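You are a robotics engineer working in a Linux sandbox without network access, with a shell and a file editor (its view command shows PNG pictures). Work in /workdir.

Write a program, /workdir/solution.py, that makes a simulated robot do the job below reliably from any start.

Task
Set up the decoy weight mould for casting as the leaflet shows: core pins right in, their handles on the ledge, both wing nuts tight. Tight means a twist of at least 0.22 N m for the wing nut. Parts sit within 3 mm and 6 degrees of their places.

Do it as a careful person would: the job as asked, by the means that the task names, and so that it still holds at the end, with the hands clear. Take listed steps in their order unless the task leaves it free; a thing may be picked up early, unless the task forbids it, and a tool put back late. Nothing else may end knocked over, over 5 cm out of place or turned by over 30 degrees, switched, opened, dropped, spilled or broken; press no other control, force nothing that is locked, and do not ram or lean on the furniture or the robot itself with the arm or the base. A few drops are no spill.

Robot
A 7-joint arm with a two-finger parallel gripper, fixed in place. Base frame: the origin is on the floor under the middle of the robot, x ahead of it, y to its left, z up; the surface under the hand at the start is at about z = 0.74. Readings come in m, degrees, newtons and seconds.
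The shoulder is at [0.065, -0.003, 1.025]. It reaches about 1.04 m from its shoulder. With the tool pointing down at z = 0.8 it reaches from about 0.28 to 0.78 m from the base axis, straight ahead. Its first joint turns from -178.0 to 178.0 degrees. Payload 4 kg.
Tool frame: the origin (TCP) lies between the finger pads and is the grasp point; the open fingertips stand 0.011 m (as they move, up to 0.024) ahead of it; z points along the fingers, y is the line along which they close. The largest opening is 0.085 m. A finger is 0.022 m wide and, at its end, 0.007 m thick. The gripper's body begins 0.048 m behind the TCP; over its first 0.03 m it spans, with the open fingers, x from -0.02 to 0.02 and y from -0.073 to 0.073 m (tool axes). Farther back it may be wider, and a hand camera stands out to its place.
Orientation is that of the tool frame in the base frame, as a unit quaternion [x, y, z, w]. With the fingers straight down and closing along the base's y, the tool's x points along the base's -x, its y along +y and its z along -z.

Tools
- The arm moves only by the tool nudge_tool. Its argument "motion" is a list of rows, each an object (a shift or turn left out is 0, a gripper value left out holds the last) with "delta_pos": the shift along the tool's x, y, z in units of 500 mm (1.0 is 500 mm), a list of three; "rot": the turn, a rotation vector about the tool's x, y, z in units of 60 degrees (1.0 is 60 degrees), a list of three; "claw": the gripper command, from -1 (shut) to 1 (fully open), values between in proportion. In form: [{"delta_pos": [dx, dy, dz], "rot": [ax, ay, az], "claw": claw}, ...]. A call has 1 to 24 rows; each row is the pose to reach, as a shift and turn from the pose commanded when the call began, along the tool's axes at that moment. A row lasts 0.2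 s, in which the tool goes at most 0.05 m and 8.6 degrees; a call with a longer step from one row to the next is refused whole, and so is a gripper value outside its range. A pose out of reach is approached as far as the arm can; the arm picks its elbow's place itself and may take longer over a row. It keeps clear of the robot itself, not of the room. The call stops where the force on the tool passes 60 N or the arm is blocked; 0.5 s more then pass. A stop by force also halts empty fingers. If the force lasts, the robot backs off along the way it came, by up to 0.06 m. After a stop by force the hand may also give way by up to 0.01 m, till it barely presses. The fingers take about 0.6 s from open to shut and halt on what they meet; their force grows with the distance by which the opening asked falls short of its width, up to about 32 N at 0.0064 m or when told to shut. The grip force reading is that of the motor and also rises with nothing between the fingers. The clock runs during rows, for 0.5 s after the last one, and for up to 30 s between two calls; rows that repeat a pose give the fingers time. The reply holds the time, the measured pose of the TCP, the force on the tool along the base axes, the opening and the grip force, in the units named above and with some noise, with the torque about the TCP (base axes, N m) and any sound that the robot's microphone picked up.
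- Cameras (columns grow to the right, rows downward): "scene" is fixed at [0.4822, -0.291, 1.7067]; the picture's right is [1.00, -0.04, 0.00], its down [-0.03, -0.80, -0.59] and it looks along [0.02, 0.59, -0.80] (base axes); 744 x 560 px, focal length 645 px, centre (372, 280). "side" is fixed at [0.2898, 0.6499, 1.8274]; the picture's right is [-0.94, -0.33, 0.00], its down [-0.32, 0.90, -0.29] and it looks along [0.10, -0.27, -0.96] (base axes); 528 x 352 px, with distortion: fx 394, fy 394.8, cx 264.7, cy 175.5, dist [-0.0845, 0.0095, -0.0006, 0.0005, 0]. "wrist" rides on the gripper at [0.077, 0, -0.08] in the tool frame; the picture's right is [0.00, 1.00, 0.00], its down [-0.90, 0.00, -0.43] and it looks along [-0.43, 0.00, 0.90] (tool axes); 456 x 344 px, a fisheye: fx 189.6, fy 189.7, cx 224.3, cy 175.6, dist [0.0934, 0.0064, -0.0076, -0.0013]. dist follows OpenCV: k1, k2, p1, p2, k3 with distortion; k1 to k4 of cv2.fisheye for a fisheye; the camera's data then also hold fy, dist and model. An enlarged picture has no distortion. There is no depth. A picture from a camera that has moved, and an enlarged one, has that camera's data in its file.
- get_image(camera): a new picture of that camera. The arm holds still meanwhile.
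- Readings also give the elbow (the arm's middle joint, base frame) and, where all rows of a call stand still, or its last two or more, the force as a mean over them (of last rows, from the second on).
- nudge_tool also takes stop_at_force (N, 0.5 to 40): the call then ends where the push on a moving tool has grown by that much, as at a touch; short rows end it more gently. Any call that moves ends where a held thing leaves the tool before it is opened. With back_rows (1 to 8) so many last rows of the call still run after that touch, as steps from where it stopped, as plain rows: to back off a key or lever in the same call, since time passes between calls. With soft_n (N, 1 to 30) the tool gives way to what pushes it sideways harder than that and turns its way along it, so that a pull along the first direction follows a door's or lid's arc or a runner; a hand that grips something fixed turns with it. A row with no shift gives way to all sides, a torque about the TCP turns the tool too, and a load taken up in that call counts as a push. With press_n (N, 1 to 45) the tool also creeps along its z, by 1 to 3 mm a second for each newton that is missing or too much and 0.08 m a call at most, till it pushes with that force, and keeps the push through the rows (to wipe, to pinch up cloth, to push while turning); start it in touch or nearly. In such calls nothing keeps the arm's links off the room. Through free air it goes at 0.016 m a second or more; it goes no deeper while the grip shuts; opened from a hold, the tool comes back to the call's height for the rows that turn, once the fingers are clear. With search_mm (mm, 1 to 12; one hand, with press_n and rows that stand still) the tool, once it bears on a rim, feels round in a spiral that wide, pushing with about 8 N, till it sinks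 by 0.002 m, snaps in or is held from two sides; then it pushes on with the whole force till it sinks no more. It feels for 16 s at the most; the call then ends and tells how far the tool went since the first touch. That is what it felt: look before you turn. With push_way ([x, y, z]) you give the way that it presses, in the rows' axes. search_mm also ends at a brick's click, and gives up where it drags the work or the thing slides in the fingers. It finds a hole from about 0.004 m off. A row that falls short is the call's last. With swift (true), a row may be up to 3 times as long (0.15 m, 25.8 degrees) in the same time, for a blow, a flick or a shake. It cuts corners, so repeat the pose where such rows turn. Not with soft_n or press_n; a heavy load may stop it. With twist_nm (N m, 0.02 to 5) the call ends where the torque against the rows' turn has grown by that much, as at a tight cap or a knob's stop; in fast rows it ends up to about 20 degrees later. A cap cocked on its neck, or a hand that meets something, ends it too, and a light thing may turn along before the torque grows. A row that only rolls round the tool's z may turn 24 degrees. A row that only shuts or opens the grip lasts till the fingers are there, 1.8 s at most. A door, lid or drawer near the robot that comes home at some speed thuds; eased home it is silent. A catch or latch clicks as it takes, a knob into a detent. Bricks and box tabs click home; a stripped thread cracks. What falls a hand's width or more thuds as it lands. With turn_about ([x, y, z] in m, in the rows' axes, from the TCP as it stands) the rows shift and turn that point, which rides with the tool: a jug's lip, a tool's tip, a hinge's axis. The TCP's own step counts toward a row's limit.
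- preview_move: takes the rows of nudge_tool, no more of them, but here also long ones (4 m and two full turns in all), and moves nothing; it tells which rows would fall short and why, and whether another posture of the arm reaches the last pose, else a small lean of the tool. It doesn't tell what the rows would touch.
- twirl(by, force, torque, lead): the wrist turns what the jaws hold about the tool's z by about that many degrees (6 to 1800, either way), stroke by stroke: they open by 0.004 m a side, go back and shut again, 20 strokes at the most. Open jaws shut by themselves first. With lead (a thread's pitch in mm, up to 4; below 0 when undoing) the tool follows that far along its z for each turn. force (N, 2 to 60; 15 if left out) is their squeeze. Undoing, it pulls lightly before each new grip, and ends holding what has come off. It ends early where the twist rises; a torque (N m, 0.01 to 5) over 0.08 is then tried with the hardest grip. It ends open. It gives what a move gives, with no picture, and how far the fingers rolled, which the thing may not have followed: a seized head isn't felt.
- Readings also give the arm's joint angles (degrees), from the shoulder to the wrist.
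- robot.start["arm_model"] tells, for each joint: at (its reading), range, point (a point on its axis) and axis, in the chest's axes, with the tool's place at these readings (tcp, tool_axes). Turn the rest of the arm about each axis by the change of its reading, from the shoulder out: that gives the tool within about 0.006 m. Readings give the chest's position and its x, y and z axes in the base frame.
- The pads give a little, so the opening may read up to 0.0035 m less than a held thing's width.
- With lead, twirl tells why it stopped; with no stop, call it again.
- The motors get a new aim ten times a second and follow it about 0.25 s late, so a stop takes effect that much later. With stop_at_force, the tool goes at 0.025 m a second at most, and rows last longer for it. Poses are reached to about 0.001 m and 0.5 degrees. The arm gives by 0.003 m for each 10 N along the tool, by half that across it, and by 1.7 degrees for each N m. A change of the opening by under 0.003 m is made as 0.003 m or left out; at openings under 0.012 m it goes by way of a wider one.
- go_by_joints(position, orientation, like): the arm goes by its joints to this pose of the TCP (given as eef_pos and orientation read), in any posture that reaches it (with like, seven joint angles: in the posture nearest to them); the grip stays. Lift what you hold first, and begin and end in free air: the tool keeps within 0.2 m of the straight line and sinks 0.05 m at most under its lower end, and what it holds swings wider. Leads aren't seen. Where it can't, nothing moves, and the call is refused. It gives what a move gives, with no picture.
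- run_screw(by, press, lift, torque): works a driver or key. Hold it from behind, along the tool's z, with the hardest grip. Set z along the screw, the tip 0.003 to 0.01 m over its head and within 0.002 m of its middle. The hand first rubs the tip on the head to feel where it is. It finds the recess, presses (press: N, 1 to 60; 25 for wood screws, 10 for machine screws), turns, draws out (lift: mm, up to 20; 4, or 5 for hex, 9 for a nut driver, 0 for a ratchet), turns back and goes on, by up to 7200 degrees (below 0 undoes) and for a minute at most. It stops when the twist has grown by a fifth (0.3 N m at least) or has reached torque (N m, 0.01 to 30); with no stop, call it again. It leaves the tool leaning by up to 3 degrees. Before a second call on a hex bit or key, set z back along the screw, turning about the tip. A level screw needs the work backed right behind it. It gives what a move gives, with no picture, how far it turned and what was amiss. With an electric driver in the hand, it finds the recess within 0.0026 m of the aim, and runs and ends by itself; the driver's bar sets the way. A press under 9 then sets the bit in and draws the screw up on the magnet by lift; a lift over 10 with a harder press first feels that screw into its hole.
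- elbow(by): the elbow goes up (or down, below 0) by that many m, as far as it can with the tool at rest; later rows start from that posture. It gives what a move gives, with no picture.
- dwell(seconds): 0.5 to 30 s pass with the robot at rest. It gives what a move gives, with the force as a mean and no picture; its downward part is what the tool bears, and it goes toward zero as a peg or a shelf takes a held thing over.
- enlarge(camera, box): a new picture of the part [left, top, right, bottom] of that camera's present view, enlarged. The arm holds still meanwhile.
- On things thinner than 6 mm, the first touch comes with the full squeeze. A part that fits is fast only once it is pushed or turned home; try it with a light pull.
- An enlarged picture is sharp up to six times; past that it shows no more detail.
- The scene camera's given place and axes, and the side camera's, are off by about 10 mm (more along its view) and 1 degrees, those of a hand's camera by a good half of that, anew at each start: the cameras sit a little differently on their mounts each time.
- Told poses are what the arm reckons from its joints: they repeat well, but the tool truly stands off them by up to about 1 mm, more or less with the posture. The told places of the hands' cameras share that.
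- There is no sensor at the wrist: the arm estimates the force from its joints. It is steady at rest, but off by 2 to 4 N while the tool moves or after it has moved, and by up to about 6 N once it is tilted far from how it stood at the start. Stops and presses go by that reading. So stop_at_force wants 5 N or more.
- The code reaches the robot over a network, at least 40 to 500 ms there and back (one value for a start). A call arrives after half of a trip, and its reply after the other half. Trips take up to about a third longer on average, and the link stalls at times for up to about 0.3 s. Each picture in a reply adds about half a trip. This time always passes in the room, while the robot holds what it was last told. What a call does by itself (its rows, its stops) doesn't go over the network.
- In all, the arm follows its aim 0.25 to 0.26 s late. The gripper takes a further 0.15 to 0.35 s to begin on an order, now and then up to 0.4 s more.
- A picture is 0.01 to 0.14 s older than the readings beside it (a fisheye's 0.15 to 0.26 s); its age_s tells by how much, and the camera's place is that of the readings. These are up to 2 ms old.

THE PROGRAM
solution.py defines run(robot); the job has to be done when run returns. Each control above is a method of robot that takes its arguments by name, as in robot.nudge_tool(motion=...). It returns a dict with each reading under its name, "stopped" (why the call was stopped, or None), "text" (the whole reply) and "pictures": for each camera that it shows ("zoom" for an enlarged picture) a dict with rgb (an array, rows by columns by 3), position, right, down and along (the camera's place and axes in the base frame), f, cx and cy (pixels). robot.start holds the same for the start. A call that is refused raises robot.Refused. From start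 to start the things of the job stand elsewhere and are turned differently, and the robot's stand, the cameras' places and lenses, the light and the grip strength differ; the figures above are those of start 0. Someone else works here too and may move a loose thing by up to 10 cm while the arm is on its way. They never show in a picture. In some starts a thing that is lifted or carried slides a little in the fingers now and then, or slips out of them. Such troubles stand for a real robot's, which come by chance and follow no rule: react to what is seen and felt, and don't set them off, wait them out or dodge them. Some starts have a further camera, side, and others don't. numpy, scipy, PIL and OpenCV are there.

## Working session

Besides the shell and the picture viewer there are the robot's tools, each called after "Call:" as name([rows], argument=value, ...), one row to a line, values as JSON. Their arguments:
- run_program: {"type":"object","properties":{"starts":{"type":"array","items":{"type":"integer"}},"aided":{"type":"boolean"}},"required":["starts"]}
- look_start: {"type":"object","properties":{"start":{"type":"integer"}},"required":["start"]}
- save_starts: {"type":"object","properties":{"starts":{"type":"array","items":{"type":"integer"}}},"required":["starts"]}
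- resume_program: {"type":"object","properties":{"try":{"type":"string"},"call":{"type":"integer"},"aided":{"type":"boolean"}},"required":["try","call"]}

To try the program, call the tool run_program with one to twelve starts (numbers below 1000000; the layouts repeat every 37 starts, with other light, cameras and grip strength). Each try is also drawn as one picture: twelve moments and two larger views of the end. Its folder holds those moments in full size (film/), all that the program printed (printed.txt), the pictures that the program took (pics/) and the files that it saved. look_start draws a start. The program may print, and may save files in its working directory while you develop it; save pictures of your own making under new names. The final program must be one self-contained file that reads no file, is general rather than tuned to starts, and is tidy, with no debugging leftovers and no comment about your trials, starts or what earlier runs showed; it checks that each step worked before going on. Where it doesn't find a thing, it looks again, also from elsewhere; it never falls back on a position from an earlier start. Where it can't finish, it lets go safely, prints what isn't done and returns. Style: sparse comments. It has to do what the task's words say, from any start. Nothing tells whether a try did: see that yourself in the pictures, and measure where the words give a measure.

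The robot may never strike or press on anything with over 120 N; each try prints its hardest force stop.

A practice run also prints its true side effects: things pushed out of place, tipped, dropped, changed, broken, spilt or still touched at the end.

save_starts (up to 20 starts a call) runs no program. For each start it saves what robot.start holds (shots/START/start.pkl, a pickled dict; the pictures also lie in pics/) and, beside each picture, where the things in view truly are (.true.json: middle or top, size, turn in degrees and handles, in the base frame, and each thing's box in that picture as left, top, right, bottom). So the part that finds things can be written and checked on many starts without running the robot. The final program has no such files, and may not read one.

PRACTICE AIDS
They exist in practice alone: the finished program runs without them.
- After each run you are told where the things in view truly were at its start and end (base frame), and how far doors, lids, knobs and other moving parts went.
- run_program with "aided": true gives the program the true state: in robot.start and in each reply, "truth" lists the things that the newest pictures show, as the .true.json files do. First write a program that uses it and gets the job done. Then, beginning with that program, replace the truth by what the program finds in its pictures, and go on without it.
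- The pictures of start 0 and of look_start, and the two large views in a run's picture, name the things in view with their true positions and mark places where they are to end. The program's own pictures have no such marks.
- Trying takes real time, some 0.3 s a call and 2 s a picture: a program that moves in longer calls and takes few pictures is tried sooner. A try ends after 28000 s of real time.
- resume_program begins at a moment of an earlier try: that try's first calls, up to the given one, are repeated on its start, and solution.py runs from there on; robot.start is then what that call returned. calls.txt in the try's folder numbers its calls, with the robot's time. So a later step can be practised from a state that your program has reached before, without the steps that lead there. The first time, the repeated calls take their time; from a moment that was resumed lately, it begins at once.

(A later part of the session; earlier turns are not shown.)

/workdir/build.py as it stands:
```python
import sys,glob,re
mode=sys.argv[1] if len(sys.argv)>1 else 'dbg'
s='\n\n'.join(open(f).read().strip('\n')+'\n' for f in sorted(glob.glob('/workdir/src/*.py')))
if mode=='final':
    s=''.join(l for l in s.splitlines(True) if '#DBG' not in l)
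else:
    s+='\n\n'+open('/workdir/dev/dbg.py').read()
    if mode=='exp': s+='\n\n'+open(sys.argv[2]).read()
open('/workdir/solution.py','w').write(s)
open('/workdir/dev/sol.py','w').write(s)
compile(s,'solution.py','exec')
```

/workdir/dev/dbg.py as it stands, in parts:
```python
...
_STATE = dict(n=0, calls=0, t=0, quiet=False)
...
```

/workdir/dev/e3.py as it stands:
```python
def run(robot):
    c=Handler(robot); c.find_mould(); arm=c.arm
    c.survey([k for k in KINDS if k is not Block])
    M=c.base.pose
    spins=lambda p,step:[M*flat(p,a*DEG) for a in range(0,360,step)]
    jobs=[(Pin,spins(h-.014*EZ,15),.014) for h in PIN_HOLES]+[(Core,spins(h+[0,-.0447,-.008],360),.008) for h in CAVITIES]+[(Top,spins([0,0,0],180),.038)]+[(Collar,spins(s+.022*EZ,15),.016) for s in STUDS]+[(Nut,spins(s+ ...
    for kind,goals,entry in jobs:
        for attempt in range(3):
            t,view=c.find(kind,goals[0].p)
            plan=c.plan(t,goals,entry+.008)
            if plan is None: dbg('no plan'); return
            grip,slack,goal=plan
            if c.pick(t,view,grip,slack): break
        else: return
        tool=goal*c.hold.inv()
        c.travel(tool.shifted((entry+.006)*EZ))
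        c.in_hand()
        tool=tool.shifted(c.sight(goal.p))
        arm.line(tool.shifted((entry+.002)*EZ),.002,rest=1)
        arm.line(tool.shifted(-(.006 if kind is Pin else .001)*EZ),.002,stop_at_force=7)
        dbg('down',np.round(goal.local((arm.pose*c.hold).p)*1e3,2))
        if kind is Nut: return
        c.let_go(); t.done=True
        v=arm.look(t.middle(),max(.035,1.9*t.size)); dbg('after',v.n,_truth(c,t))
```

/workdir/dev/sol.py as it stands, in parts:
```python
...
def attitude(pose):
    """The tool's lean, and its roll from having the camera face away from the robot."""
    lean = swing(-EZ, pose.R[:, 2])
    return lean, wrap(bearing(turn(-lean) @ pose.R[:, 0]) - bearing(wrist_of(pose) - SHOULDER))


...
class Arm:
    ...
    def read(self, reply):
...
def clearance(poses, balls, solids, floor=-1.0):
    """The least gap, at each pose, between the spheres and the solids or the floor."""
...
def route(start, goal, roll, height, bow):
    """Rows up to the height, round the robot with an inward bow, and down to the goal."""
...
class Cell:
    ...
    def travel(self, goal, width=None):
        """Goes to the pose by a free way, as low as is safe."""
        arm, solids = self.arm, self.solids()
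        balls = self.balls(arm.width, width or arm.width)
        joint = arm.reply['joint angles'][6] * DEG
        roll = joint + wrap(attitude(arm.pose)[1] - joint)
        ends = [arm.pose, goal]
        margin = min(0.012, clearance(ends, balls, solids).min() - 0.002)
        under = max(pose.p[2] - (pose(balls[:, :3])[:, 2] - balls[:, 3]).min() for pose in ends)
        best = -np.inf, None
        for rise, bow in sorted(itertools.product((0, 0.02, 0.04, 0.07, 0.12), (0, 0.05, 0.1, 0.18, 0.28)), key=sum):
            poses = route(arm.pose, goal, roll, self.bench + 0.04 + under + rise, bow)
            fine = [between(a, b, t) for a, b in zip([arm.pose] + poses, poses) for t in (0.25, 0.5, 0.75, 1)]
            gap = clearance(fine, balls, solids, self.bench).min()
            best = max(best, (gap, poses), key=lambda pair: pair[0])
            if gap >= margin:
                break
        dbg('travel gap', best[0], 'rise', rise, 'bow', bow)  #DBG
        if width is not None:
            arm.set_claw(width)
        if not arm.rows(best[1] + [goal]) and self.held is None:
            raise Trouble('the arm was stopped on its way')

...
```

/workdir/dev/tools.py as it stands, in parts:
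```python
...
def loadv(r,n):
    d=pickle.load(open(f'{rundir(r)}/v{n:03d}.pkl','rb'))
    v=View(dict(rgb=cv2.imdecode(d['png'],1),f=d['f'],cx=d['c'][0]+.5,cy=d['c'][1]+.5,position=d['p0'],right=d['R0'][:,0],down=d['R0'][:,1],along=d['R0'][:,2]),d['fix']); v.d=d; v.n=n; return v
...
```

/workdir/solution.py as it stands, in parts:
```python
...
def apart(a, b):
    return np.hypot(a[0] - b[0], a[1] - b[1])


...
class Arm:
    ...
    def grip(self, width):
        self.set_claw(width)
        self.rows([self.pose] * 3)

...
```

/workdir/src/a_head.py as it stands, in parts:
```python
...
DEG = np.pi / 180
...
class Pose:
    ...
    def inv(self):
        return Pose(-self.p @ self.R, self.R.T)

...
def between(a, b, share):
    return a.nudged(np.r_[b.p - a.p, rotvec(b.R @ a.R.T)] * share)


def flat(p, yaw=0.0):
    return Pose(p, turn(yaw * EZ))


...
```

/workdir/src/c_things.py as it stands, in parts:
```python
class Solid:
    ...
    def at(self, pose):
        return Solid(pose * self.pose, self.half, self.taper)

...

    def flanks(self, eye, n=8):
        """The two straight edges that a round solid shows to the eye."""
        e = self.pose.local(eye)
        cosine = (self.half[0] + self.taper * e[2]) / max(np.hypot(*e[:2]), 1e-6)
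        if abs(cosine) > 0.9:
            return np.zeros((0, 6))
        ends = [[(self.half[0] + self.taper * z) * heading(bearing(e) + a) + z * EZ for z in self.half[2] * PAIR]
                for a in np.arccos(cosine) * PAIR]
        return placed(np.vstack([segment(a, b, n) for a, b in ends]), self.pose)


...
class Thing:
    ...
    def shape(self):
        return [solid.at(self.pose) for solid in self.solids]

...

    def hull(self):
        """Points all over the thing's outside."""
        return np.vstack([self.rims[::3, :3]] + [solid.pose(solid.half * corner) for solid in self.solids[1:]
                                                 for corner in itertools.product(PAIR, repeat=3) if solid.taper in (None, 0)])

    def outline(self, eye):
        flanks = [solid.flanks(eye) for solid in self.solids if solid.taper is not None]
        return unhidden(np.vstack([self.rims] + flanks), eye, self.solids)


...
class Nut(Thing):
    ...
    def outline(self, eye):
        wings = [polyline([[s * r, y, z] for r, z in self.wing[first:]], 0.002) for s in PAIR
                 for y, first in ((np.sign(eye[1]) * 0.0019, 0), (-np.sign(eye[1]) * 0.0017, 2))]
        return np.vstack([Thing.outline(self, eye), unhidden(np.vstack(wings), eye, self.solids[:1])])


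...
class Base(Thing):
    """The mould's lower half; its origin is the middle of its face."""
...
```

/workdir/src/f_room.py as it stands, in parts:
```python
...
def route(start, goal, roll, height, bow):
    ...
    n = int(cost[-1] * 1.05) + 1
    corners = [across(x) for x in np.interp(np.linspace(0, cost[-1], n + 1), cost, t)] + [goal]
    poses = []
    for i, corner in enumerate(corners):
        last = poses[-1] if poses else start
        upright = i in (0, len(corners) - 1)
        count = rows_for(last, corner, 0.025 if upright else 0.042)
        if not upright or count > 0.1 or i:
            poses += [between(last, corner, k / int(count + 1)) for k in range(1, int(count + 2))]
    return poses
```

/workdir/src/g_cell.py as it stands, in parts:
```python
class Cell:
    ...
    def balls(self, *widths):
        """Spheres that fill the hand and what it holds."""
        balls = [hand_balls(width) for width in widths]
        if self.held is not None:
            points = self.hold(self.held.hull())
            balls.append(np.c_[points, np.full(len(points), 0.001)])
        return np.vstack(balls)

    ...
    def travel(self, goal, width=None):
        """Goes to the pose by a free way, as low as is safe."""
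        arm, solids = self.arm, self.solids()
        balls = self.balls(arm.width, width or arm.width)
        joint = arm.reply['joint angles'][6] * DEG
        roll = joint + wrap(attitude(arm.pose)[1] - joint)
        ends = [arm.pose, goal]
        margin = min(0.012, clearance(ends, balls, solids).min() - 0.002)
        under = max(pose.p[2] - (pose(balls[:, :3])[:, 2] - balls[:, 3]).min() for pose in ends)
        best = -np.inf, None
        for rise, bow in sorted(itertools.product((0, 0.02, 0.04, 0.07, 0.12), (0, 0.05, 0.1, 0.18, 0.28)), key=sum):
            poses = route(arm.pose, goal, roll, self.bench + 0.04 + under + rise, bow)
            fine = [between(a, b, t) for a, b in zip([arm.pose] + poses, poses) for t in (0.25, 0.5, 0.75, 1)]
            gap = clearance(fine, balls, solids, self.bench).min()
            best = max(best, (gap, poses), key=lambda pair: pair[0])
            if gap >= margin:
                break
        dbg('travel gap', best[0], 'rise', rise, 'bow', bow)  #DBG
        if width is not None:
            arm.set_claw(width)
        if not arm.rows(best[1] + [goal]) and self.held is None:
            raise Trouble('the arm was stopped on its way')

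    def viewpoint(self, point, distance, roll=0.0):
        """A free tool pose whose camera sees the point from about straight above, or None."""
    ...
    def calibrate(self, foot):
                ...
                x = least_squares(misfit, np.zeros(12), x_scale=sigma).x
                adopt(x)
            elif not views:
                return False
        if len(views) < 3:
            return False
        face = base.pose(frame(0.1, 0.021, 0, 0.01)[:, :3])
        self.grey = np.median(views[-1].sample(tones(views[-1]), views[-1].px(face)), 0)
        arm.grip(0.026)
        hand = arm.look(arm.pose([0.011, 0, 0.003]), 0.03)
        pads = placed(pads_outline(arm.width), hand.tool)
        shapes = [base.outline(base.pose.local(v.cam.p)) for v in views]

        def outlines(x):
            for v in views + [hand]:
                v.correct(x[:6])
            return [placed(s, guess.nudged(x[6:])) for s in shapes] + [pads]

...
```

```bash
cd /workdir; cat > dev/log.sh <<'E'
#!/bin/bash
# usage: log.sh RUN:START [from_call] [to_call]  -- compact log
d=$(ls -d /workdir/runs/$(printf %03d ${1%%:*})_start${1##*:}); 
awk -v a=${2:-0} -v b=${3:-99999} '{c=substr($1,3)+0} c>=a&&c<=b' $d/say.txt | grep -v 'travel gap' | sed -E 's/ t[0-9]+ r[0-9]+\]/]/; s/ to \[[^]]*\]//; s/ T \[[^]]*\]//; s/ q \[[^]]*\]//; s/stop_at_force/saf/' | cut -c1-${W:-190}
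E
chmod +x dev/log.sh; dev/log.sh 8:5 11 | grep -vE '^\[c[0-9]+\] rows [0-9]+  err.*w 0.08[0-9]* *$' | head -120
```

```text
[c11] rows 3  err [0.1,-0.1,0.1] [-0.,-0.1,0.] F [-0.12,-0.1,0.25] w 0.0255  
[c12] fix 0.6023 [-1.6,-1.6,1.2,-11.,3.9,-8.3,-22.2,17.1,0.2,0.1,-0.2,-81.1]
[c12] fix 0.6023 [-1.6,-1.9,2.,-10.7,4.3,-9.,-22.2,17.1,-0.7,0.1,-0.3,-80.1]
[c12] fix 0.6477 [-1.6,-1.5,1.,-10.9,3.9,-8.5,-22.2,17.1,0.4,0.1,-0.2,-80.8]
[c12] fix 0.6477 [-1.6,-3.,4.2,-10.9,4.1,-8.7,-22.2,17.1,-3.1,0.1,-0.2,-80.5]
[c12] fix 0.6477 [-1.6,-1.5,1.1,-10.7,4.,-8.7,-22.2,17.1,0.3,0.1,-0.2,-80.5]
[c14] scan 6 [('pouring cup', 0, [1.0, 0.84], [0.4, -0.8, 0.4]), ('brass collar', 0, [1.0, 0.84], [1.8, -1.1, 0.4])]
[c16] scan 7 [('core pin', 0, [1.0, 0.59], [0.0, -1.8, 0.4]), ('brass collar', 0, [1.0, 0.84], [0.4, -0.4, 0.4]), ('brass collar', 0, [1.0, 0.8], [1.0, 0.4, 0.4]), ('wing nut', 0, [0.9, 0.68
[c18] scan 8 [('core pin', 0, [1.0, 0.72], [0.2, -1.0, 0.4]), ('core pin', 0, [1.0, 0.68], [0.7, -0.7, 0.4]), ('core pin', 0, [0.89, 0.72], [1.1, 0.3, 0.4]), ('pouring cup', 0, [0.97, 0.81],
[c20] scan 9 [('pin block', 0, [1.0, 0.9], [1.0, -0.8, 0.9]), ('pouring cup', 0, [0.86, 0.5], [0.7, -1.4, 0.4]), ('guide pin', 0, [0.99, 0.76], [1.4, -0.1, 0.4]), ('guide pin', 0, [1.0, 0.54
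[c22] scan 10 [('mould top', 0, [1.0, 0.82], [1.8, -0.9, 0.4])]
[c24] scan 11 [('brass collar', 0, [1.0, 0.76], [-0.6, -1.8, 0.4]), ('brass collar', 0, [1.0, 0.74], [-0.1, -0.8, 0.4]), ('wing nut', 0, [1.0, 0.77], [0.9, -1.8, 0.4]), ('wing nut', 0, [1.0,
[c26] scan 12 [('wing nut', 0, [1.0, 0.72], [0.4, -1.2, 0.4])]
[c28] scan 13 []
[c30] scan 14 []
[c32] scan 15 []
[c35] scan 16 [('pin block', 0, [0.95, 0.81], [1.5, 0.8, 0.9]), ('pouring cup', 0, [0.99, 0.64], [0.5, 0.2, 0.4]), ('pouring cup', 0, [0.82, 0.58], [1.5, -0.7, 0.4]), ('guide pin', 0, [1.0, 
[c37] scan 17 [('core pin', 0, [1.0, 0.62], [0.6, 0.9, 0.4]), ('core pin', 0, [1.0, 0.61], [1.3, 0.9, 0.4]), ('pouring cup', 0, [1.0, 0.92], [-0.2, 0.2, 0.4])]
[c39] scan 18 [('guide pin', 0, [1.0, 0.61], [-0.4, 0.2, 0.4])]
[c39] plan guide pin lean 0 slack 0.018 cost 0.5175
[c40] rows 4  err [0.2,-0.1,-0.1] [0.,-0.1,-0.3] F [-1.62,0.35,1.42] w 0.0451  
[c41] standoff 19 guide pin snap [0.25,-0.32,0.] 0.5753 both [-0.02,-0.58,-0.63,0.,0.,0.] 0.4593 ('truth', [0.4, -0.2, -0.4], -4.0, 0)
[c42] rows 2  err [0.6,-0.3,0.5] [-0.1,-0.,0.] F [-1.4,1.5,0.] w 0.0284  
[c43] rows 5 {'saf': 8} err [-0.1,0.4,-0.3] [-0.1,-0.,0.] F [-2.8,0.2,1.2] w 0.0284  
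[c44] rows 3  err [-0.1,0.,-0.1] [0.,0.,0.] F [-2.7,0.15,1.39] w 0.0099  
[c44] gripped 0.0099 off [0.18,-0.4,0.42]
[c45] in hand 20 guide pin [-0.15,0.03,-0.02] [-0.5,-0.5,-0.] 0.5266 ('truth', [0.7, 1.1, 0.4], -4.0, 1)
[c46] rows 5  err [-0.2,-0.5,0.] [-0.1,-0.1,0.] F [-2.2,-0.4,-0.5] w 0.0099  
[c47] in hand 21 guide pin [-0.44,-0.44,0.19] [-0.5,-0.3,-0.] 0.5014 ('truth', [-0.2, 0.7, 0.4], -4.0, 1)
[c48] rows 9  err [-0.2,0.3,-0.4] [0.,-0.3,0.1] F [-0.8,1.5,-0.1] w 0.0099  
[c49] in hand 22 guide pin [0.07,-0.06,-0.2] [-0.5,-0.4,-0.] 0.454 ('truth', [0.6, 1.1, 0.1], -33.0, 1)
[c50] sight 23 [0.19,0.24,-0.2,-0.16,-0.56,0.22] 0.8735
[c51] rows 3  err [0.2,0.3,0.2] [0.1,0.3,0.1] F [-0.3,2.4,0.1] w 0.0099  
[c52] rows 12 {'saf': 7} err [-0.,-0.,3.5] [0.1,-0.1,-0.4] F [-0.6,-0.2,3.] w 0.0099 stopped in row 12: the force on the tool changed by as much as was asked; the commanded pose now lies on 
[c52] down [0.07,0.39,-2.75]
[c53] rows 3  err [0.8,0.,-0.1] [0.,0.,0.] F [-1.59,0.6,1.44] w 0.0143  
[c54] rows 5  err [-0.5,0.3,-0.3] [0.,0.,0.] F [-3.1,1.4,-0.8] w 0.0143  
[c55] after 24 ('truth', [0.3, 0.1, 0.4], -34.0, 0)
[c57] scan 25 [('pin block', 0, [0.93, 0.75], [0.5, -0.0, 0.9]), ('pouring cup', 0, [0.81, 0.72], [0.3, -0.7, 0.4]), ('guide pin', 0, [1.0, 0.62], [0.3, -0.4, -0.1])]
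[c57] plan guide pin lean 0 slack 0.018 cost 0.6151
[c58] rows 4  err [0.6,-0.5,-0.4] [0.,0.,0.3] F [-1.17,0.74,-0.12] w 0.0449  
[c59] standoff 26 guide pin snap [0.03,-0.37,0.] 0.5669 both [0.1,-0.21,0.3,0.,0.,0.] 0.5502 ('truth', [-0.3, 0.4, 0.1], -45.0, 0)
[c60] rows 2  err [-0.3,0.4,0.9] [0.,0.,-0.3] F [-1.3,0.6,1.1] w 0.0279  
[c61] rows 5 {'saf': 8} err [-0.1,0.2,-0.9] [0.,0.,0.3] F [-1.8,1.4,1.3] w 0.0279  
[c62] rows 3  err [0.1,0.1,0.2] [0.,0.,0.] F [-1.62,1.61,1.4] w 0.0099  
[c62] gripped 0.0099 off [0.23,-0.14,0.69]
[c63] in hand 27 guide pin [0.02,-0.16,-0.17] [0.,0.9,-0.] 0.6025 ('truth', [-0.3, 0.4, -0.4], -45.0, 0)
[c64] rows 5  err [0.4,-0.1,0.3] [-0.,-0.1,-0.] F [-1.8,0.,1.2] w 0.0099  
[c65] in hand 28 guide pin [-0.69,-0.31,0.6] [-0.1,-0.5,-0.] 0.5239 ('truth', [-0.5, 0.6, -0.9], -45.0, 0)
[c66] rows 15  err [-0.4,-1.,1.5] [-0.1,-0.3,-0.3] F [-0.3,-0.2,1.5] w 0.0099  
[c67] in hand 29 guide pin [-0.51,-0.49,0.33] [-0.1,-0.5,-0.] 0.4344 ('truth', [-0.5, 0.6, -0.9], -90.0, 0)
[c68] sight 30 [-0.93,0.04,-0.22,-0.57,-1.32,0.64] 0.7569
[c69] rows 4  err [0.1,-0.4,-0.3] [0.1,0.1,0.] F [-2.,0.9,1.3] w 0.0099  
[c70] rows 11 {'saf': 7} err [0.5,-0.3,4.5] [0.1,0.,0.] F [-1.5,2.9,1.3] w 0.0099 stopped in row 11: the force on the tool changed by as much as was asked; the commanded pose now lies on the
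[c70] down [-0.19,-0.48,-1.7]
[c71] rows 3  err [-0.2,0.2,-0.1] [0.,0.,0.] F [-1.97,3.1,1.01] w 0.0143  
[c72] rows 5  err [-0.5,0.,-0.1] [0.,-0.,0.1] F [-2.5,0.5,-0.6] w 0.0143  
[c73] after 31 ('truth', [-0.2, 0.8, -0.7], -90.0, 0)
[c75] scan 32 [('core pin', 0, [1.0, 0.75], [0.1, -0.8, 0.4])]
[c75] plan core pin lean 0 slack 0.018 cost 1.181
[c76] rows 11  err [0.5,-0.1,-0.1] [0.2,-0.1,-0.1] F [-1.78,1.5,0.29] w 0.0451  
[c77] standoff 33 core pin snap [-0.23,-0.02,0.] 0.6625 both [-0.23,0.02,-0.08,0.,0.,-2.05] 0.651 ('truth', [-0.1, 0.8, -0.4], -126.0, 0)
[c78] rows 2  err [0.4,-0.5,0.6] [-0.4,-0.1,0.] F [-1.7,2.2,0.2] w 0.0343  
[c79] rows 5 {'saf': 8} err [-0.6,0.7,-0.8] [0.1,-0.,-0.3] F [-1.3,1.1,1.4] w 0.0343  
[c80] rows 3  err [0.,0.,0.] [0.,0.,0.] F [-1.39,1.17,1.51] w 0.0161  
[c80] gripped 0.0161 off [-0.87,-0.25,0.84]
[c81] in hand 34 core pin [-0.09,-0.11,-0.33] [-0.,0.2,-0.3] 0.7366 ('truth', [0.1, 0.7, -0.3], -126.0, 0)
[c82] rows 5  err [0.5,-0.3,-0.2] [-0.1,-0.1,-0.] F [-1.,0.9,-1.6] w 0.0161  
[c83] in hand 35 core pin [-0.28,-0.2,-0.05] [0.1,0.2,-0.4] 0.7604 ('truth', [-0.3, 0.9, -0.5], -126.0, 0)
[c84] rows 13  err [-0.,0.1,0.3] [-0.1,-0.1,0.2] F [-0.9,1.,0.] w 0.0161  
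[c85] in hand 36 core pin [-0.18,-0.11,0.09] [0.1,0.2,-0.4] 0.823 ('truth', [-0.2, 1.0, -0.7], -44.0, 0)
[c86] sight 37 [-0.09,0.1,-0.28,0.53,-0.07,0.39] 0.7282
[c87] rows 4  err [-0.1,-0.,-0.1] [-0.1,-0.1,0.2] F [-1.8,0.4,-0.4] w 0.0161  
[c88] rows 6 {'saf': 7} err [0.3,-0.1,1.4] [-0.,0.1,-0.3] F [-0.7,0.8,3.4] w 0.0161  
[c88] down [0.17,0.11,0.13]
[c89] rows 3  err [0.1,0.4,-0.8] [0.,0.,0.] F [-0.76,0.71,1.61] w 0.0209  
[c90] rows 5  err [-0.5,-0.1,-0.6] [0.1,-0.2,0.] F [-1.6,1.3,-2.] w 0.0209  
[c91] after 38 ('truth', [0.4, 0.2, -0.5], -45.0, 0)
[c93] scan 39 [('core pin', 0, [1.0, 0.71], [0.3, 0.0, 0.4])]
[c93] plan core pin lean 0 slack 0.018 cost 1.098
[c94] rows 4  err [-0.1,0.3,-0.] [0.2,0.1,-0.] F [-1.8,1.41,0.72] w 0.0451  
[c95] standoff 40 core pin snap [0.03,-0.39,0.] 0.6854 both [0.2,-0.18,0.42,0.,0.,0.06] 0.5808 ('truth', [-0.3, -0.0, -0.4], -42.0, 0)
[c96] rows 2  err [-0.3,0.3,-0.1] [-0.3,0.,-0.] F [-1.4,0.6,3.] w 0.0343  
[c97] rows 5 {'saf': 8} err [0.2,-0.1,0.3] [-0.3,0.,-0.] F [-1.1,1.4,3.3] w 0.0343  
[c98] rows 3  err [0.,-0.1,0.] [0.5,0.1,-0.] F [-1.09,0.79,2.79] w 0.0161  
[c98] gripped 0.0161 off [-0.03,0.32,-0.26]
[c99] in hand 41 core pin [-0.32,-0.05,0.14] [0.,0.,-0.3] 0.7334 ('truth', [-0.7, 0.3, -0.9], -41.0, 0)
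[c100] rows 5  err [-0.,0.2,-0.3] [-0.1,-0.,-0.] F [-1.,1.4,1.] w 0.0161  
[c101] in hand 42 core pin [-0.21,0.09,0.31] [-0.,-0.1,-0.3] 0.7111 ('truth', [-0.6, 0.2, -0.6], -41.0, 0)
[c102] rows 13  err [-0.7,-0.3,1.7] [-0.1,-0.4,0.1] F [-0.3,0.7,0.4] w 0.0161  
[c103] in hand 43 core pin [-0.08,-0.12,0.32] [0.1,0.1,-0.5] 0.7742 ('truth', [-0.5, -0.1, -1.2], -44.0, 0)
[c104] sight 44 [-0.25,0.19,-0.45,0.22,-0.26,1.64] 0.6996
[c105] rows 4  err [0.3,0.6,-0.] [-0.2,-0.,-0.3] F [-0.6,1.3,1.3] w 0.0161  
[c106] rows 6 {'saf': 7} err [-0.,-0.3,1.9] [-0.1,0.,0.2] F [-3.7,1.5,4.3] w 0.0161  
[c106] down [-0.1,-0.32,0.43]
[c107] rows 3  err [0.1,0.1,-1.8] [0.,0.,0.] F [-1.92,0.08,1.7] w 0.0209  
[c108] rows 5  err [0.2,-0.1,0.5] [0.,0.,0.] F [-1.4,0.,-0.6] w 0.0209  
[c109] after 45 ('truth', [-0.8, 0.6, -0.8], -44.0, 0)
[c111] scan 46 [('core pin', 0, [1.0, 0.54], [0.0, 0.3, 0.4])]
[c111] plan core pin lean 0 slack 0.018 cost 1.106
[c112] rows 6  err [-0.5,0.8,-0.4] [-0.3,-0.1,0.2] F [-2.01,1.6,0.07] w 0.0451  
[c113] standoff 47 core pin snap [0.12,-0.1,0.] 0.7225 both [0.06,-0.16,-0.17,0.,0.,0.96] 0.61 ('truth', [-0.0, -0.3, -0.4], -44.0, 0)
[c114] rows 2  err [0.,-0.2,0.5] [0.2,0.3,0.1] F [-1.6,0.7,0.7] w 0.0343  
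[c115] rows 5 {'saf': 8} err [0.3,-0.1,-0.4] [-0.2,-0.2,0.1] F [-0.8,2.6,1.5] w 0.0343  
[c116] rows 3  err [0.,0.,0.] [0.,0.,0.] F [-0.84,2.71,1.6] w 0.0161  
[c116] gripped 0.0161 off [0.15,0.31,0.35]
[c117] in hand 48 core pin [0.24,-0.17,-0.24] [0.,0.2,-0.3] 0.7255 ('truth', [-0.3, 0.1, -0.2], -44.0, 0)
[c118] rows 5  err [-0.3,-0.3,-0.1] [-0.,-0.,0.] F [-1.6,-1.2,-2.6] w 0.0161  
[c119] in hand 49 core pin [0.11,-0.22,-0.28] [0.1,0.2,-0.3] 0.774 ('truth', [0.1, 0.4, -0.1], -44.0, 0)
[c120] rows 13  err [0.7,-0.7,4.1] [0.,0.2,-0.2] F [-1.7,1.8,2.4] w 0 stopped in row 12: the held thing left the tool; the commanded pose is now the measured one 
[c121] in hand 50 core pin [0.76,-0.07,0.52] [-0.,-0.7,-0.] 0.1588 ('truth', [-23.7, 23.7, -18.5], -44.0, 1)
[c122] sight 51 [-0.41,0.02,-0.41,-0.17,-1.16,0.31] 0.6301
[c123] rows 6  err [0.2,-0.2,-0.3] [0.,0.2,-0.2] F [-1.3,-0.4,2.2] w 0  
[c124] rows 6 {'saf': 7} err [-0.8,0.5,0.2] [-0.,0.,0.3] F [-1.3,-1.4,1.3] w 0  
[c124] down [-1.22,-0.45,-1.16]
[c125] rows 3  err [0.2,-0.1,0.1] [0.,0.,0.] F [-1.1,-1.33,1.36] w 0.0209  
[c126] rows 5  err [0.2,-0.4,0.1] [0.,0.,0.] F [-1.4,0.8,-0.4] w 0.0209  
[c127] after 52 ('truth', [-21.6, 23.3, 0.8], -46.0, 0)
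[c129] scan 53 [('core pin', 0, [1.0, 0.65], [0.3, 0.0, 0.4])]
[c129] plan core pin lean -18 slack 0.018 cost 2.2
```

View /workdir/runs/008_start5/film.png

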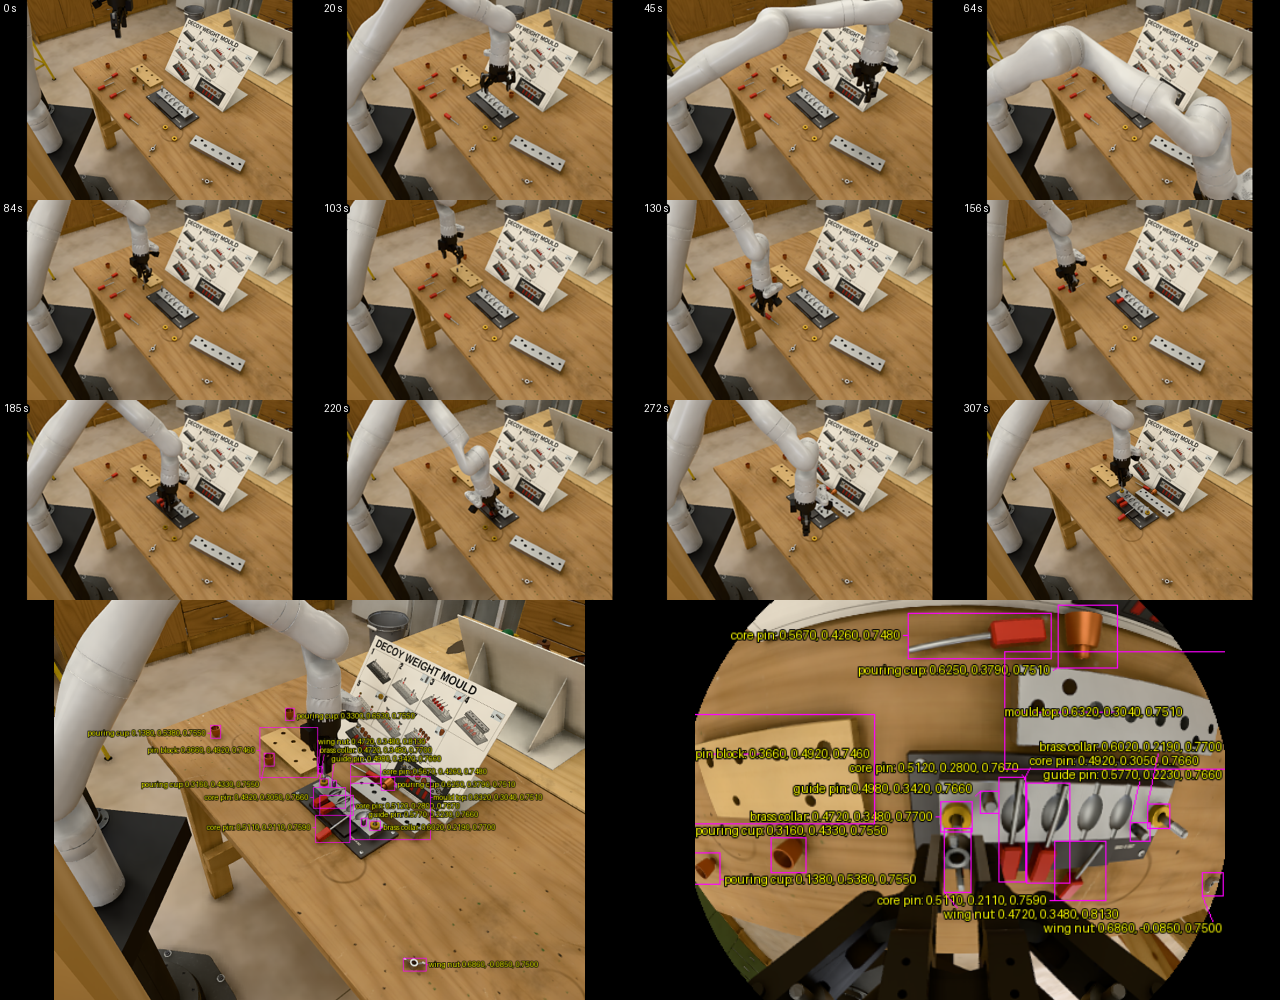

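```bash
cd /workdir; W=170 dev/log.sh 8:5 129 | grep -vE '^\[c[0-9]+\] rows [0-9]+  err.*w 0.0[0-9]* *$' | head -70; python3 dev/tools.py 8:5 8 19-22 24 35 36 50 52-75
```

```text
[c129] scan 53 [('core pin', 0, [1.0, 0.65], [0.3, 0.0, 0.4])]
[c129] plan core pin lean -18 slack 0.018 cost 2.2
[c131] standoff 54 core pin snap [2.12,1.31,0.] 0 both [0.01,0.07,0.38,0.,0.,0.59] 0.3671 ('truth', [22.7, -79.0, -0.4], 141.0, 0)
[c133] scan 55 []
[c135] scan 56 [('core pin', 0, [1.0, 0.69], [27.1, -8.9, 0.4]), ('pouring cup', 0, [1.0, 0.8], [-0.4, -0.3, 0.4]), ('pouring cup', 0, [0.91, 0.58], [-0.2, 0.6, 0.4])]
[c137] scan 57 [('core pin', 0, [1.0, 0.66], [26.1, -9.1, 0.4])]
[c137] plan core pin lean -18 slack 0.018 cost 2.184
[c139] standoff 58 core pin snap [0.56,-0.4,0.] 0.7614 both [0.42,-0.38,-0.12,0.,0.,-12.03] 0.391 ('truth', [-0.1, 0.1, -0.4], 141.0, 0)
[c141] rows 5 {'saf': 8} err [-0.7,0.9,-0.2] [0.1,0.3,0.2] F [-2.5,1.2,0.1] w 0.0343  
[c142] gripped 0.0161 off [0.2,-1.11,0.28]
[c143] in hand 59 core pin [0.44,0.05,-0.76] [-0.2,0.4,-0.3] 0.7544 ('truth', [-0.4, 0.8, -0.2], 141.0, 0)
[c145] in hand 60 core pin [0.55,0.08,-0.17] [-0.2,0.1,-0.4] 0.7381 ('truth', [0.1, 0.5, -0.4], 141.0, 0)
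[c148] in hand 61 core pin [0.65,-0.22,-0.4] [-0.2,0.5,-0.4] 0.7266 ('truth', [-0.3, 0.6, -0.2], -45.0, 0)
[c149] sight 62 [-0.65,0.14,-0.54,-1.12,-0.1,0.09] 0.5275
[c151] rows 6 {'saf': 7} err [0.2,0.3,1.1] [-0.3,-0.2,-0.1] F [-0.3,-0.1,4.1] w 0.0161  
[c151] down [-0.45,-0.07,-0.41]
[c154] after 63 ('truth', [-0.4, 0.1, 0.1], -44.0, 0)
[c156] scan 64 [('mould top', 0, [1.0, 0.86], [0.7, -0.6, 0.4]), ('brass collar', 0, [0.99, 0.83], [0.2, -1.8, 0.4]), ('wing nut', 0, [1.0, 0.72], [1.6, -0.4, 0.4])]
[c156] plan mould top lean 0 slack 0.018 cost 1.176
[c158] standoff 65 mould top snap [-0.15,-0.38,0.] 0.9064 both [-0.1,-0.15,-0.03,0.,0.,0.9] 0.8344 ('truth', [-0.7, 0.6, -0.4], 152.0, 0)
[c160] rows 5 {'saf': 8} err [-0.5,0.7,-0.5] [0.1,-0.1,0.3] F [-2.2,-0.6,-0.4] w 0.0704  
[c161] gripped 0.0519 off [-0.19,0.42,0.94]
[c162] in hand 66 mould top [-0.83,-0.25,-0.27] [-0.1,0.3,0.2] 0.8026 ('truth', [-0.9, 1.4, 0.1], 152.0, 0)
[c164] in hand 67 mould top [-0.36,-0.43,-0.26] [0.,0.3,0.1] 0.8412 ('truth', [-0.6, 1.6, 0.4], 152.0, 0)
[c165] rows 12  err [0.4,0.2,-0.5] [-0.,-0.1,0.] F [-1.7,2.4,0.1] w 0 stopped in row 11: the held thing left the tool; the commanded pose is now the measured one 
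[c166] in hand 68 mould top [1.02,0.18,-0.79] [0.,0.3,-0.2] 0.2155 ('truth', [94.0, 21.3, -69.9], -42.0, 0)
[c167] sight 69 [0.1,0.5,0.03,-0.05,0.09,0.12] 0.312
[c168] rows 4  err [0.,-0.5,-1.3] [-0.,-0.1,0.] F [-1.8,1.,0.9] w 0  
[c169] rows 20 {'saf': 7} err [-0.2,0.2,0.4] [-0.,-0.1,0.] F [-2.,1.5,3.1] w 0  
[c169] down [0.51,-0.52,-0.52]
[c172] after 70 ('truth', [94.5, 20.8, -25.9], -42.0, 0)
[c174] scan 71 [('brass collar', 0, [1.0, 0.58], [-0.1, -0.5, 0.4])]
[c174] plan brass collar lean 0 slack 0.018 cost 1.478
[c176] standoff 72 brass collar snap [0.1,-0.68,0.] 0.429 both [-0.22,-0.41,-0.24,0.,0.,0.] 0.4683 ('truth', [0.1, 0.5, -0.4], 16.0, 0)
[c178] rows 5 {'saf': 8} err [0.3,0.4,-0.1] [-0.1,-0.,0.1] F [-1.5,0.4,2.9] w 0.04  
[c179] gripped 0.022 off [0.39,-0.45,-0.15]
[c180] in hand 73 brass collar [-0.79,-0.03,1.18] [-0.,-0.5,-0.] 0.5294 ('truth', [0.4, 0.3, -0.4], 16.0, 0)
[c182] in hand 74 brass collar [-0.24,0.06,-0.01] [0.1,1.7,-0.] 0.5455 ('truth', [0.1, 0.2, -0.5], 16.0, 0)
[c184] in hand 75 brass collar [-0.54,-0.1,1.] [0.1,-0.5,0.] 0.5412 ('truth', [-0.4, 1.3, 0.4], 46.0, 1)
[c185] sight 76 [0.5,0.85,0.22,0.23,-0.14,0.15] 0.2047
[c187] rows 10 {'saf': 7} err [0.1,-0.3,-0.5] [-0.2,0.2,0.] F [-1.9,0.9,3.] w 0.022  
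[c187] down [0.72,0.14,-1.24]
[c190] after 77 ('truth', [-0.6, 0.5, -21.1], 47.0, 0)
[c192] scan 78 [('brass collar', 0, [1.0, 0.68], [-0.2, -0.3, 0.4])]
[c192] plan brass collar lean 0 slack 0.018 cost 1.81
[c194] standoff 79 brass collar snap [0.41,-0.67,0.] 0.5339 both [-0.05,-0.44,-0.44,0.,0.,0.] 0.4479 ('truth', [0.2, 0.3, -0.4], 22.0, 0)
[c196] rows 5 {'saf': 8} err [0.6,0.4,0.4] [-0.1,0.1,-0.1] F [-2.8,2.3,2.2] w 0.0405  
[c197] gripped 0.0216 off [0.81,-0.19,-0.54]
[c198] in hand 80 brass collar [-0.44,0.09,0.32] [-0.,-0.1,0.] 0.4405 ('truth', [0.2, 0.5, -0.0], 22.0, 0)
[c200] in hand 81 brass collar [0.22,0.04,-0.45] [-0.,2.2,0.] 0.5405 ('truth', [-0.2, 0.9, 0.3], 22.0, 0)
[c202] in hand 82 brass collar [-0.16,0.12,0.94] [-0.,1.6,-0.] 0.5594 ('truth', [0.7, 1.1, -0.1], 52.0, 1)
[c203] sight 83 [-0.31,-0.69,-0.42,-0.13,-0.51,-0.33] 0.225
[c205] rows 10 {'saf': 7} err [0.1,0.1,-0.] [-0.1,-0.,-0.] F [-1.4,0.6,1.1] w 0.0216  
[c205] down [-0.47,-0.47,-1.44]
[c208] after 84 ('truth', [-1.0, 1.7, -20.9], 60.0, 0)
[c210] scan 85 [('wing nut', 0, [1.0, 0.66], [0.4, -0.5, 0.4])]
[c210] plan wing nut lean 0 slack 0.018 cost 1.08
[c212] standoff 86 wing nut snap [0.37,-0.6,0.] 0.5346 both [0.57,-0.05,0.94,0.,0.,29.] 0.5693 ('truth', [-0.4, 0.5, -0.4], -122.0, 0)
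[c214] rows 5 {'saf': 8} err [0.2,-0.5,-1.1] [-0.1,-0.1,0.5] F [-0.9,1.2,1.1] w 0.0343  
[c215] gripped 0.0161 off [-0.33,0.47,0.96]
[c216] in hand 87 wing nut [-0.66,0.,1.08] [-0.2,-0.2,0.] 0.6036 ('truth', [-1.4, -0.2, -1.4], -122.0, 0)
[c218] in hand 88 wing nut [-0.54,0.15,0.95] [-0.,-0.1,0.2] 0.589 ('truth', [-0.8, 0.5, -1.5], -122.0, 0)
[c220] in hand 89 wing nut [-0.52,0.08,1.17] [-0.1,-0.,-0.1] 0.5378 ('truth', [-0.9, -0.3, -1.5], -135.0, 0)
[c221] sight 90 [0.51,0.29,-0.21,0.36,-0.24,0.02] 0.2268
[c223] rows 6 {'saf': 7} err [-0.1,0.5,10.5] [0.1,-0.2,-0.2] F [-0.6,1.3,0.3] w 0.0156 stopped in row 4: the force on the tool changed by as much as was asked; the comman
[c223] down [0.95,0.2,9.25]
```

View /workdir/m1.png

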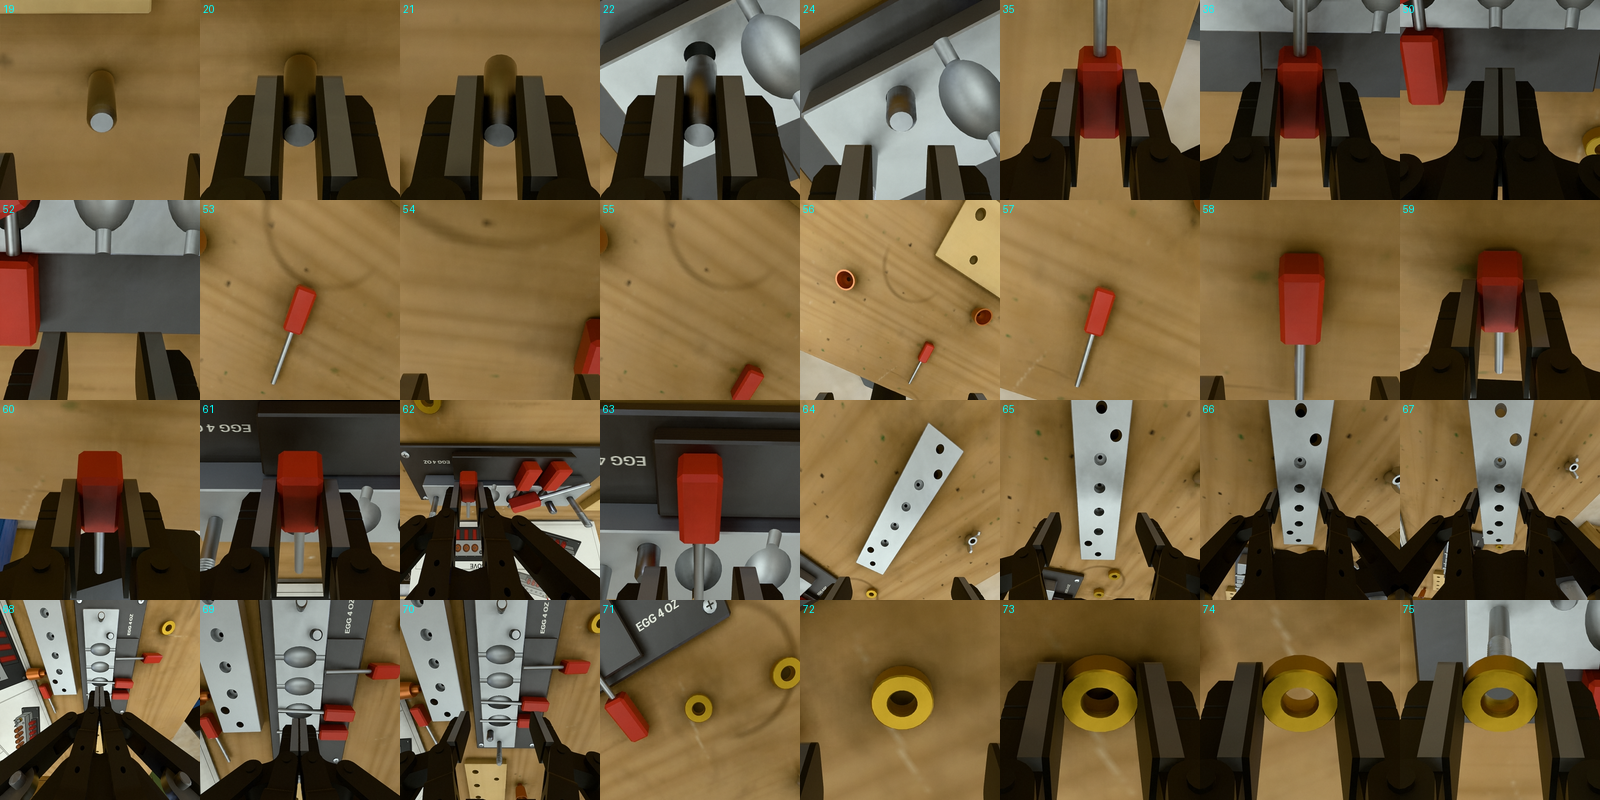

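```bash
cd /workdir; python3 - <<'E'
s=open('/workdir/src/c_things.py').read()
a=s.index("    def hull(self):"); b=s.index("    def outline(self, eye):\n        flanks")
s=s[:a]+s[b:]
s=s.replace('''    def flanks(self''','''    def balls(self):
        """Spheres (x, y, z, radius) that fill it."""
        r = max(self.half.min(), 0.0025)
        steps = [np.linspace(r - h, h - r, int(2 * (h - r) / r + 1.9)) if h > r else [0] for h in self.half]
        centres = self.pose(list(itertools.product(*steps)))
        return np.c_[centres, np.full(len(centres), 1.15 * r)]

    def flanks(self''')
open('/workdir/src/c_things.py','w').write(s)
s=open('/workdir/src/g_cell.py').read()
s=s.replace('''            points = self.hold(self.held.hull())
            balls.append(np.c_[points, np.full(len(points), 0.001)])
''','''            balls += [solid.at(self.hold).balls() for solid in self.held.solids]
''')
open('/workdir/src/g_cell.py','w').write(s)
E
python3 build.py exp dev/e3.py; grep -E '^\[c(119|120|164|165) ' runs/008_start5/say.txt | cut -c1-150
cat > dev/m10.py <<'E'
from tools import *
r='8:5'
M=flat([.5376,.2826,.766],-44*DEG)
for a,b,kind,hold in ((49,50,Core,None),(67,68,Top,None)):
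    A,B=loadv(r,a).tool,loadv(r,b).tool
    goal=M*Pose([.016,-.0447,-.008+.014]) if kind is Core else M*Pose([0,0,.044])
    hold=B.inv()*goal
    balls=np.vstack([s.at(hold).balls() for s in kind.solids])
    under=B.p[2]-goal.p[2]-(0 if kind is Core else .022)
    poses=route(A,B,attitude(A)[1],.74+.04+under,0)
    fine=[between(p,q,t) for p,q in zip([A]+poses,poses) for t in (.25,.5,.75,1)]
    g=clearance(fine,balls,Base(M).shape()); print(kind.name,len(poses),np.round(g[-22:]*1e3).astype(int))
E
cd dev; python3 m10.py
```

```text
[c119 t177 r174] in hand 49 core pin [0.11,-0.22,-0.28] [0.1,0.2,-0.3] 0.774 ('truth', [0.1, 0.4, -0.1], -44.0, 0)
[c119 t177 r174] travel gap 0.005479 rise 0 bow 0
[c120 t180 r177] rows 13  to [0.5177,0.2395,0.799] err [0.7,-0.7,4.1] [0.,0.2,-0.2] F [-1.7,1.8,2.4] T [-0.43,-0.17,0.04] w 0 q [8,90,47,24] stopped i
[c164 t235 r236] in hand 67 mould top [-0.36,-0.43,-0.26] [0.,0.3,0.1] 0.8412 ('truth', [-0.6, 1.6, 0.4], 152.0, 0)
[c164 t235 r236] travel gap 0.01386 rise 0.02 bow 0
[c165 t238 r240] rows 12  to [0.5371,0.283,0.841] err [0.4,0.2,-0.5] [-0.,-0.1,0.] F [-1.7,2.4,0.1] T [-0.32,-0.09,0.19] w 0 q [34,80,60,-55] stopped 
core pin 13 [31 26 18  9  0 -5  3 12 19 18 17 17 16 16 15 15 15 15 13 11 10  8]
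mould top 10 [-10 -10  -9  -8  -7  -6  -6  -5  -4  -3  -2  -1   0   1   2   3   3   4
   4   4   4   4]
```

```bash
cd /workdir
python3 - <<'E'
s=open('/workdir/src/g_cell.py').read()
s=s.replace("""        margin = min(0.012, clearance(ends, balls, solids).min() - 0.002)
""","""        tight = clearance(ends, balls, solids, self.bench) - 0.001
""")
s=s.replace("""(0, 0.02, 0.04, 0.07, 0.12), (0, 0.05, 0.1, 0.18, 0.28)), key=sum):
            poses = route(arm.pose, goal, roll, self.bench + 0.04 + under + rise, bow)""","""(0, 0.012, 0.024, 0.04, 0.07, 0.12), (0, 0.05, 0.1, 0.18, 0.28)), key=sum):
            poses = route(arm.pose, goal, roll, self.bench + 0.045 + under + rise, bow)""")
s=s.replace("""            gap = clearance(fine, balls, solids, self.bench).min()
            best = max(best, (gap, poses), key=lambda pair: pair[0])
            if gap >= margin:
""","""            wanted = [min(0.012, *(t + 0.3 * apart(pose.p, end.p) for t, end in zip(tight, ends))) for pose in fine]
            gap = (clearance(fine, balls, solids, self.bench) - wanted).min()
            best = max(best, (gap, poses), key=lambda pair: pair[0])
            if gap >= 0:
""")
s=s.replace("""        arm.grip(0.026)
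""","""        self.travel(self.viewpoint(base.pose([0, -0.1, 0]), 0.2) or arm.pose, 0.026)
        arm.grip(0.026)
""")
open('/workdir/src/g_cell.py','w').write(s)
s=open('/workdir/src/f_room.py').read()
s=s.replace("""            poses += [between(last, corner, k / int(count + 1)) for k in range(1, int(count + 2))]
""","""            poses += [last] * bool(i and upright and count > 0.1)
            poses += [between(last, corner, k / int(count + 1)) for k in range(1, int(count + 2))]
            poses += [corner] * (i == 0)
""")
open('/workdir/src/f_room.py','w').write(s)
E
cat >> dev/dbg.py <<'E'
def _pack(o):
    if isinstance(o, Pose): return ('Pose', o.p, o.R)
    if isinstance(o, Thing): return ('Thing', id(o), type(o).__name__, {k: _pack(v) for k, v in o.__dict__.items()})
    if isinstance(o, list): return [_pack(x) for x in o]
    if isinstance(o, dict): return {k: _pack(v) for k, v in o.items()}
    if isinstance(o, View): return None
    return o
def _unpack(o, memo):
    if isinstance(o, tuple) and len(o) and isinstance(o[0], str) and o[0] == 'Pose': return Pose(o[1], o[2])
    if isinstance(o, tuple) and len(o) and isinstance(o[0], str) and o[0] == 'Thing':
        if o[1] not in memo:
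            t = memo[o[1]] = object.__new__(globals()[o[2]]); t.__dict__.update({k: _unpack(v, memo) for k, v in o[3].items()})
        return memo[o[1]]
    if isinstance(o, list): return [_unpack(x, memo) for x in o]
    if isinstance(o, dict): return {k: _unpack(v, memo) for k, v in o.items()}
    return o
def dbg_state(c):
    a = c.arm
    lens = {k: v for k, v in a.lens.items() if k != 'rgb'}
    d = dict(cell=_pack({k: v for k, v in c.__dict__.items() if k != 'arm'}), shape=a.lens['rgb'].shape, n=_STATE['n'], calls=_STATE['calls'],
             arm=_pack(dict({k: v for k, v in a.__dict__.items() if k not in ('robot', 'reply', 'last', 'lens')}, lens=lens, offsets=a.offsets[-9:],
                            reply={k: v for k, v in a.reply.items() if k not in ('pictures', 'truth')})))
    _pk.dump(d, open('s%03d.pkl' % _STATE['calls'], 'wb'))
def _restore(cls, robot, d):
    c = object.__new__(cls); memo = {}
    c.__dict__.update(_unpack(d['cell'], memo))
    a = c.arm = object.__new__(Arm); a.__dict__.update(_unpack(d['arm'], memo)); a.robot = robot
    a.lens['rgb'] = np.zeros(d['shape'], np.uint8); a.last = {}
    _STATE['n'] = d['n']; _STATE['calls'] = d['calls']
    return c
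E
cat > dev/resume.py <<'E'
import sys,glob,base64,zlib,subprocess
a=sys.argv[1].split(':'); d=glob.glob(f'/workdir/runs/{int(a[0]):03d}_start{a[1]}')[0]
blob=base64.b64encode(zlib.compress(open(f'{d}/s{int(sys.argv[2]):03d}.pkl','rb').read())).decode()
body=open(sys.argv[3]).read() if len(sys.argv)>3 else "def run(robot):\n    _load(robot).finish()\n"
open('/tmp/exp.py','w').write(f"def _load(robot,cls=None):\n    import zlib,base64\n    return _restore(cls or globals().get('Job') or Handler,robot,_pk.loads(zlib.decompress(base64.b64decode('{blob}'))))\n"+body)
subprocess.run(['python3','/workdir/build.py','exp','/tmp/exp.py']); print(d.split('/')[-1])
E
sed -i 's/h-.014\*EZ,15),.014/h-.016*EZ,15),.016/; s/-(.006 if kind is Pin else .001)\*EZ/-.001*EZ/; s/        tool=goal\*c.hold.inv()/        tool=goal*c.hold.inv(); c.goal=goal/; s/        arm.line(tool.shifted((entry+.002)/        c.tool=tool; dbg_state(c)\n&/; s/^        v=arm.look(t.middle(),max(.035,1.9\*t.size)); dbg(.*/&; dbg_state(c)/' dev/e3.py
sed -i 's/+\[(Nut,spins(s+.030\*EZ,15),.008) for s in STUDS\[:1\]\]/+[(Cup,spins(h+.014*EZ,15),.008) for h in CAVITIES[1:3]]&/' dev/e3.py; python3 build.py exp dev/e3.py
```

```text
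(no output)
```

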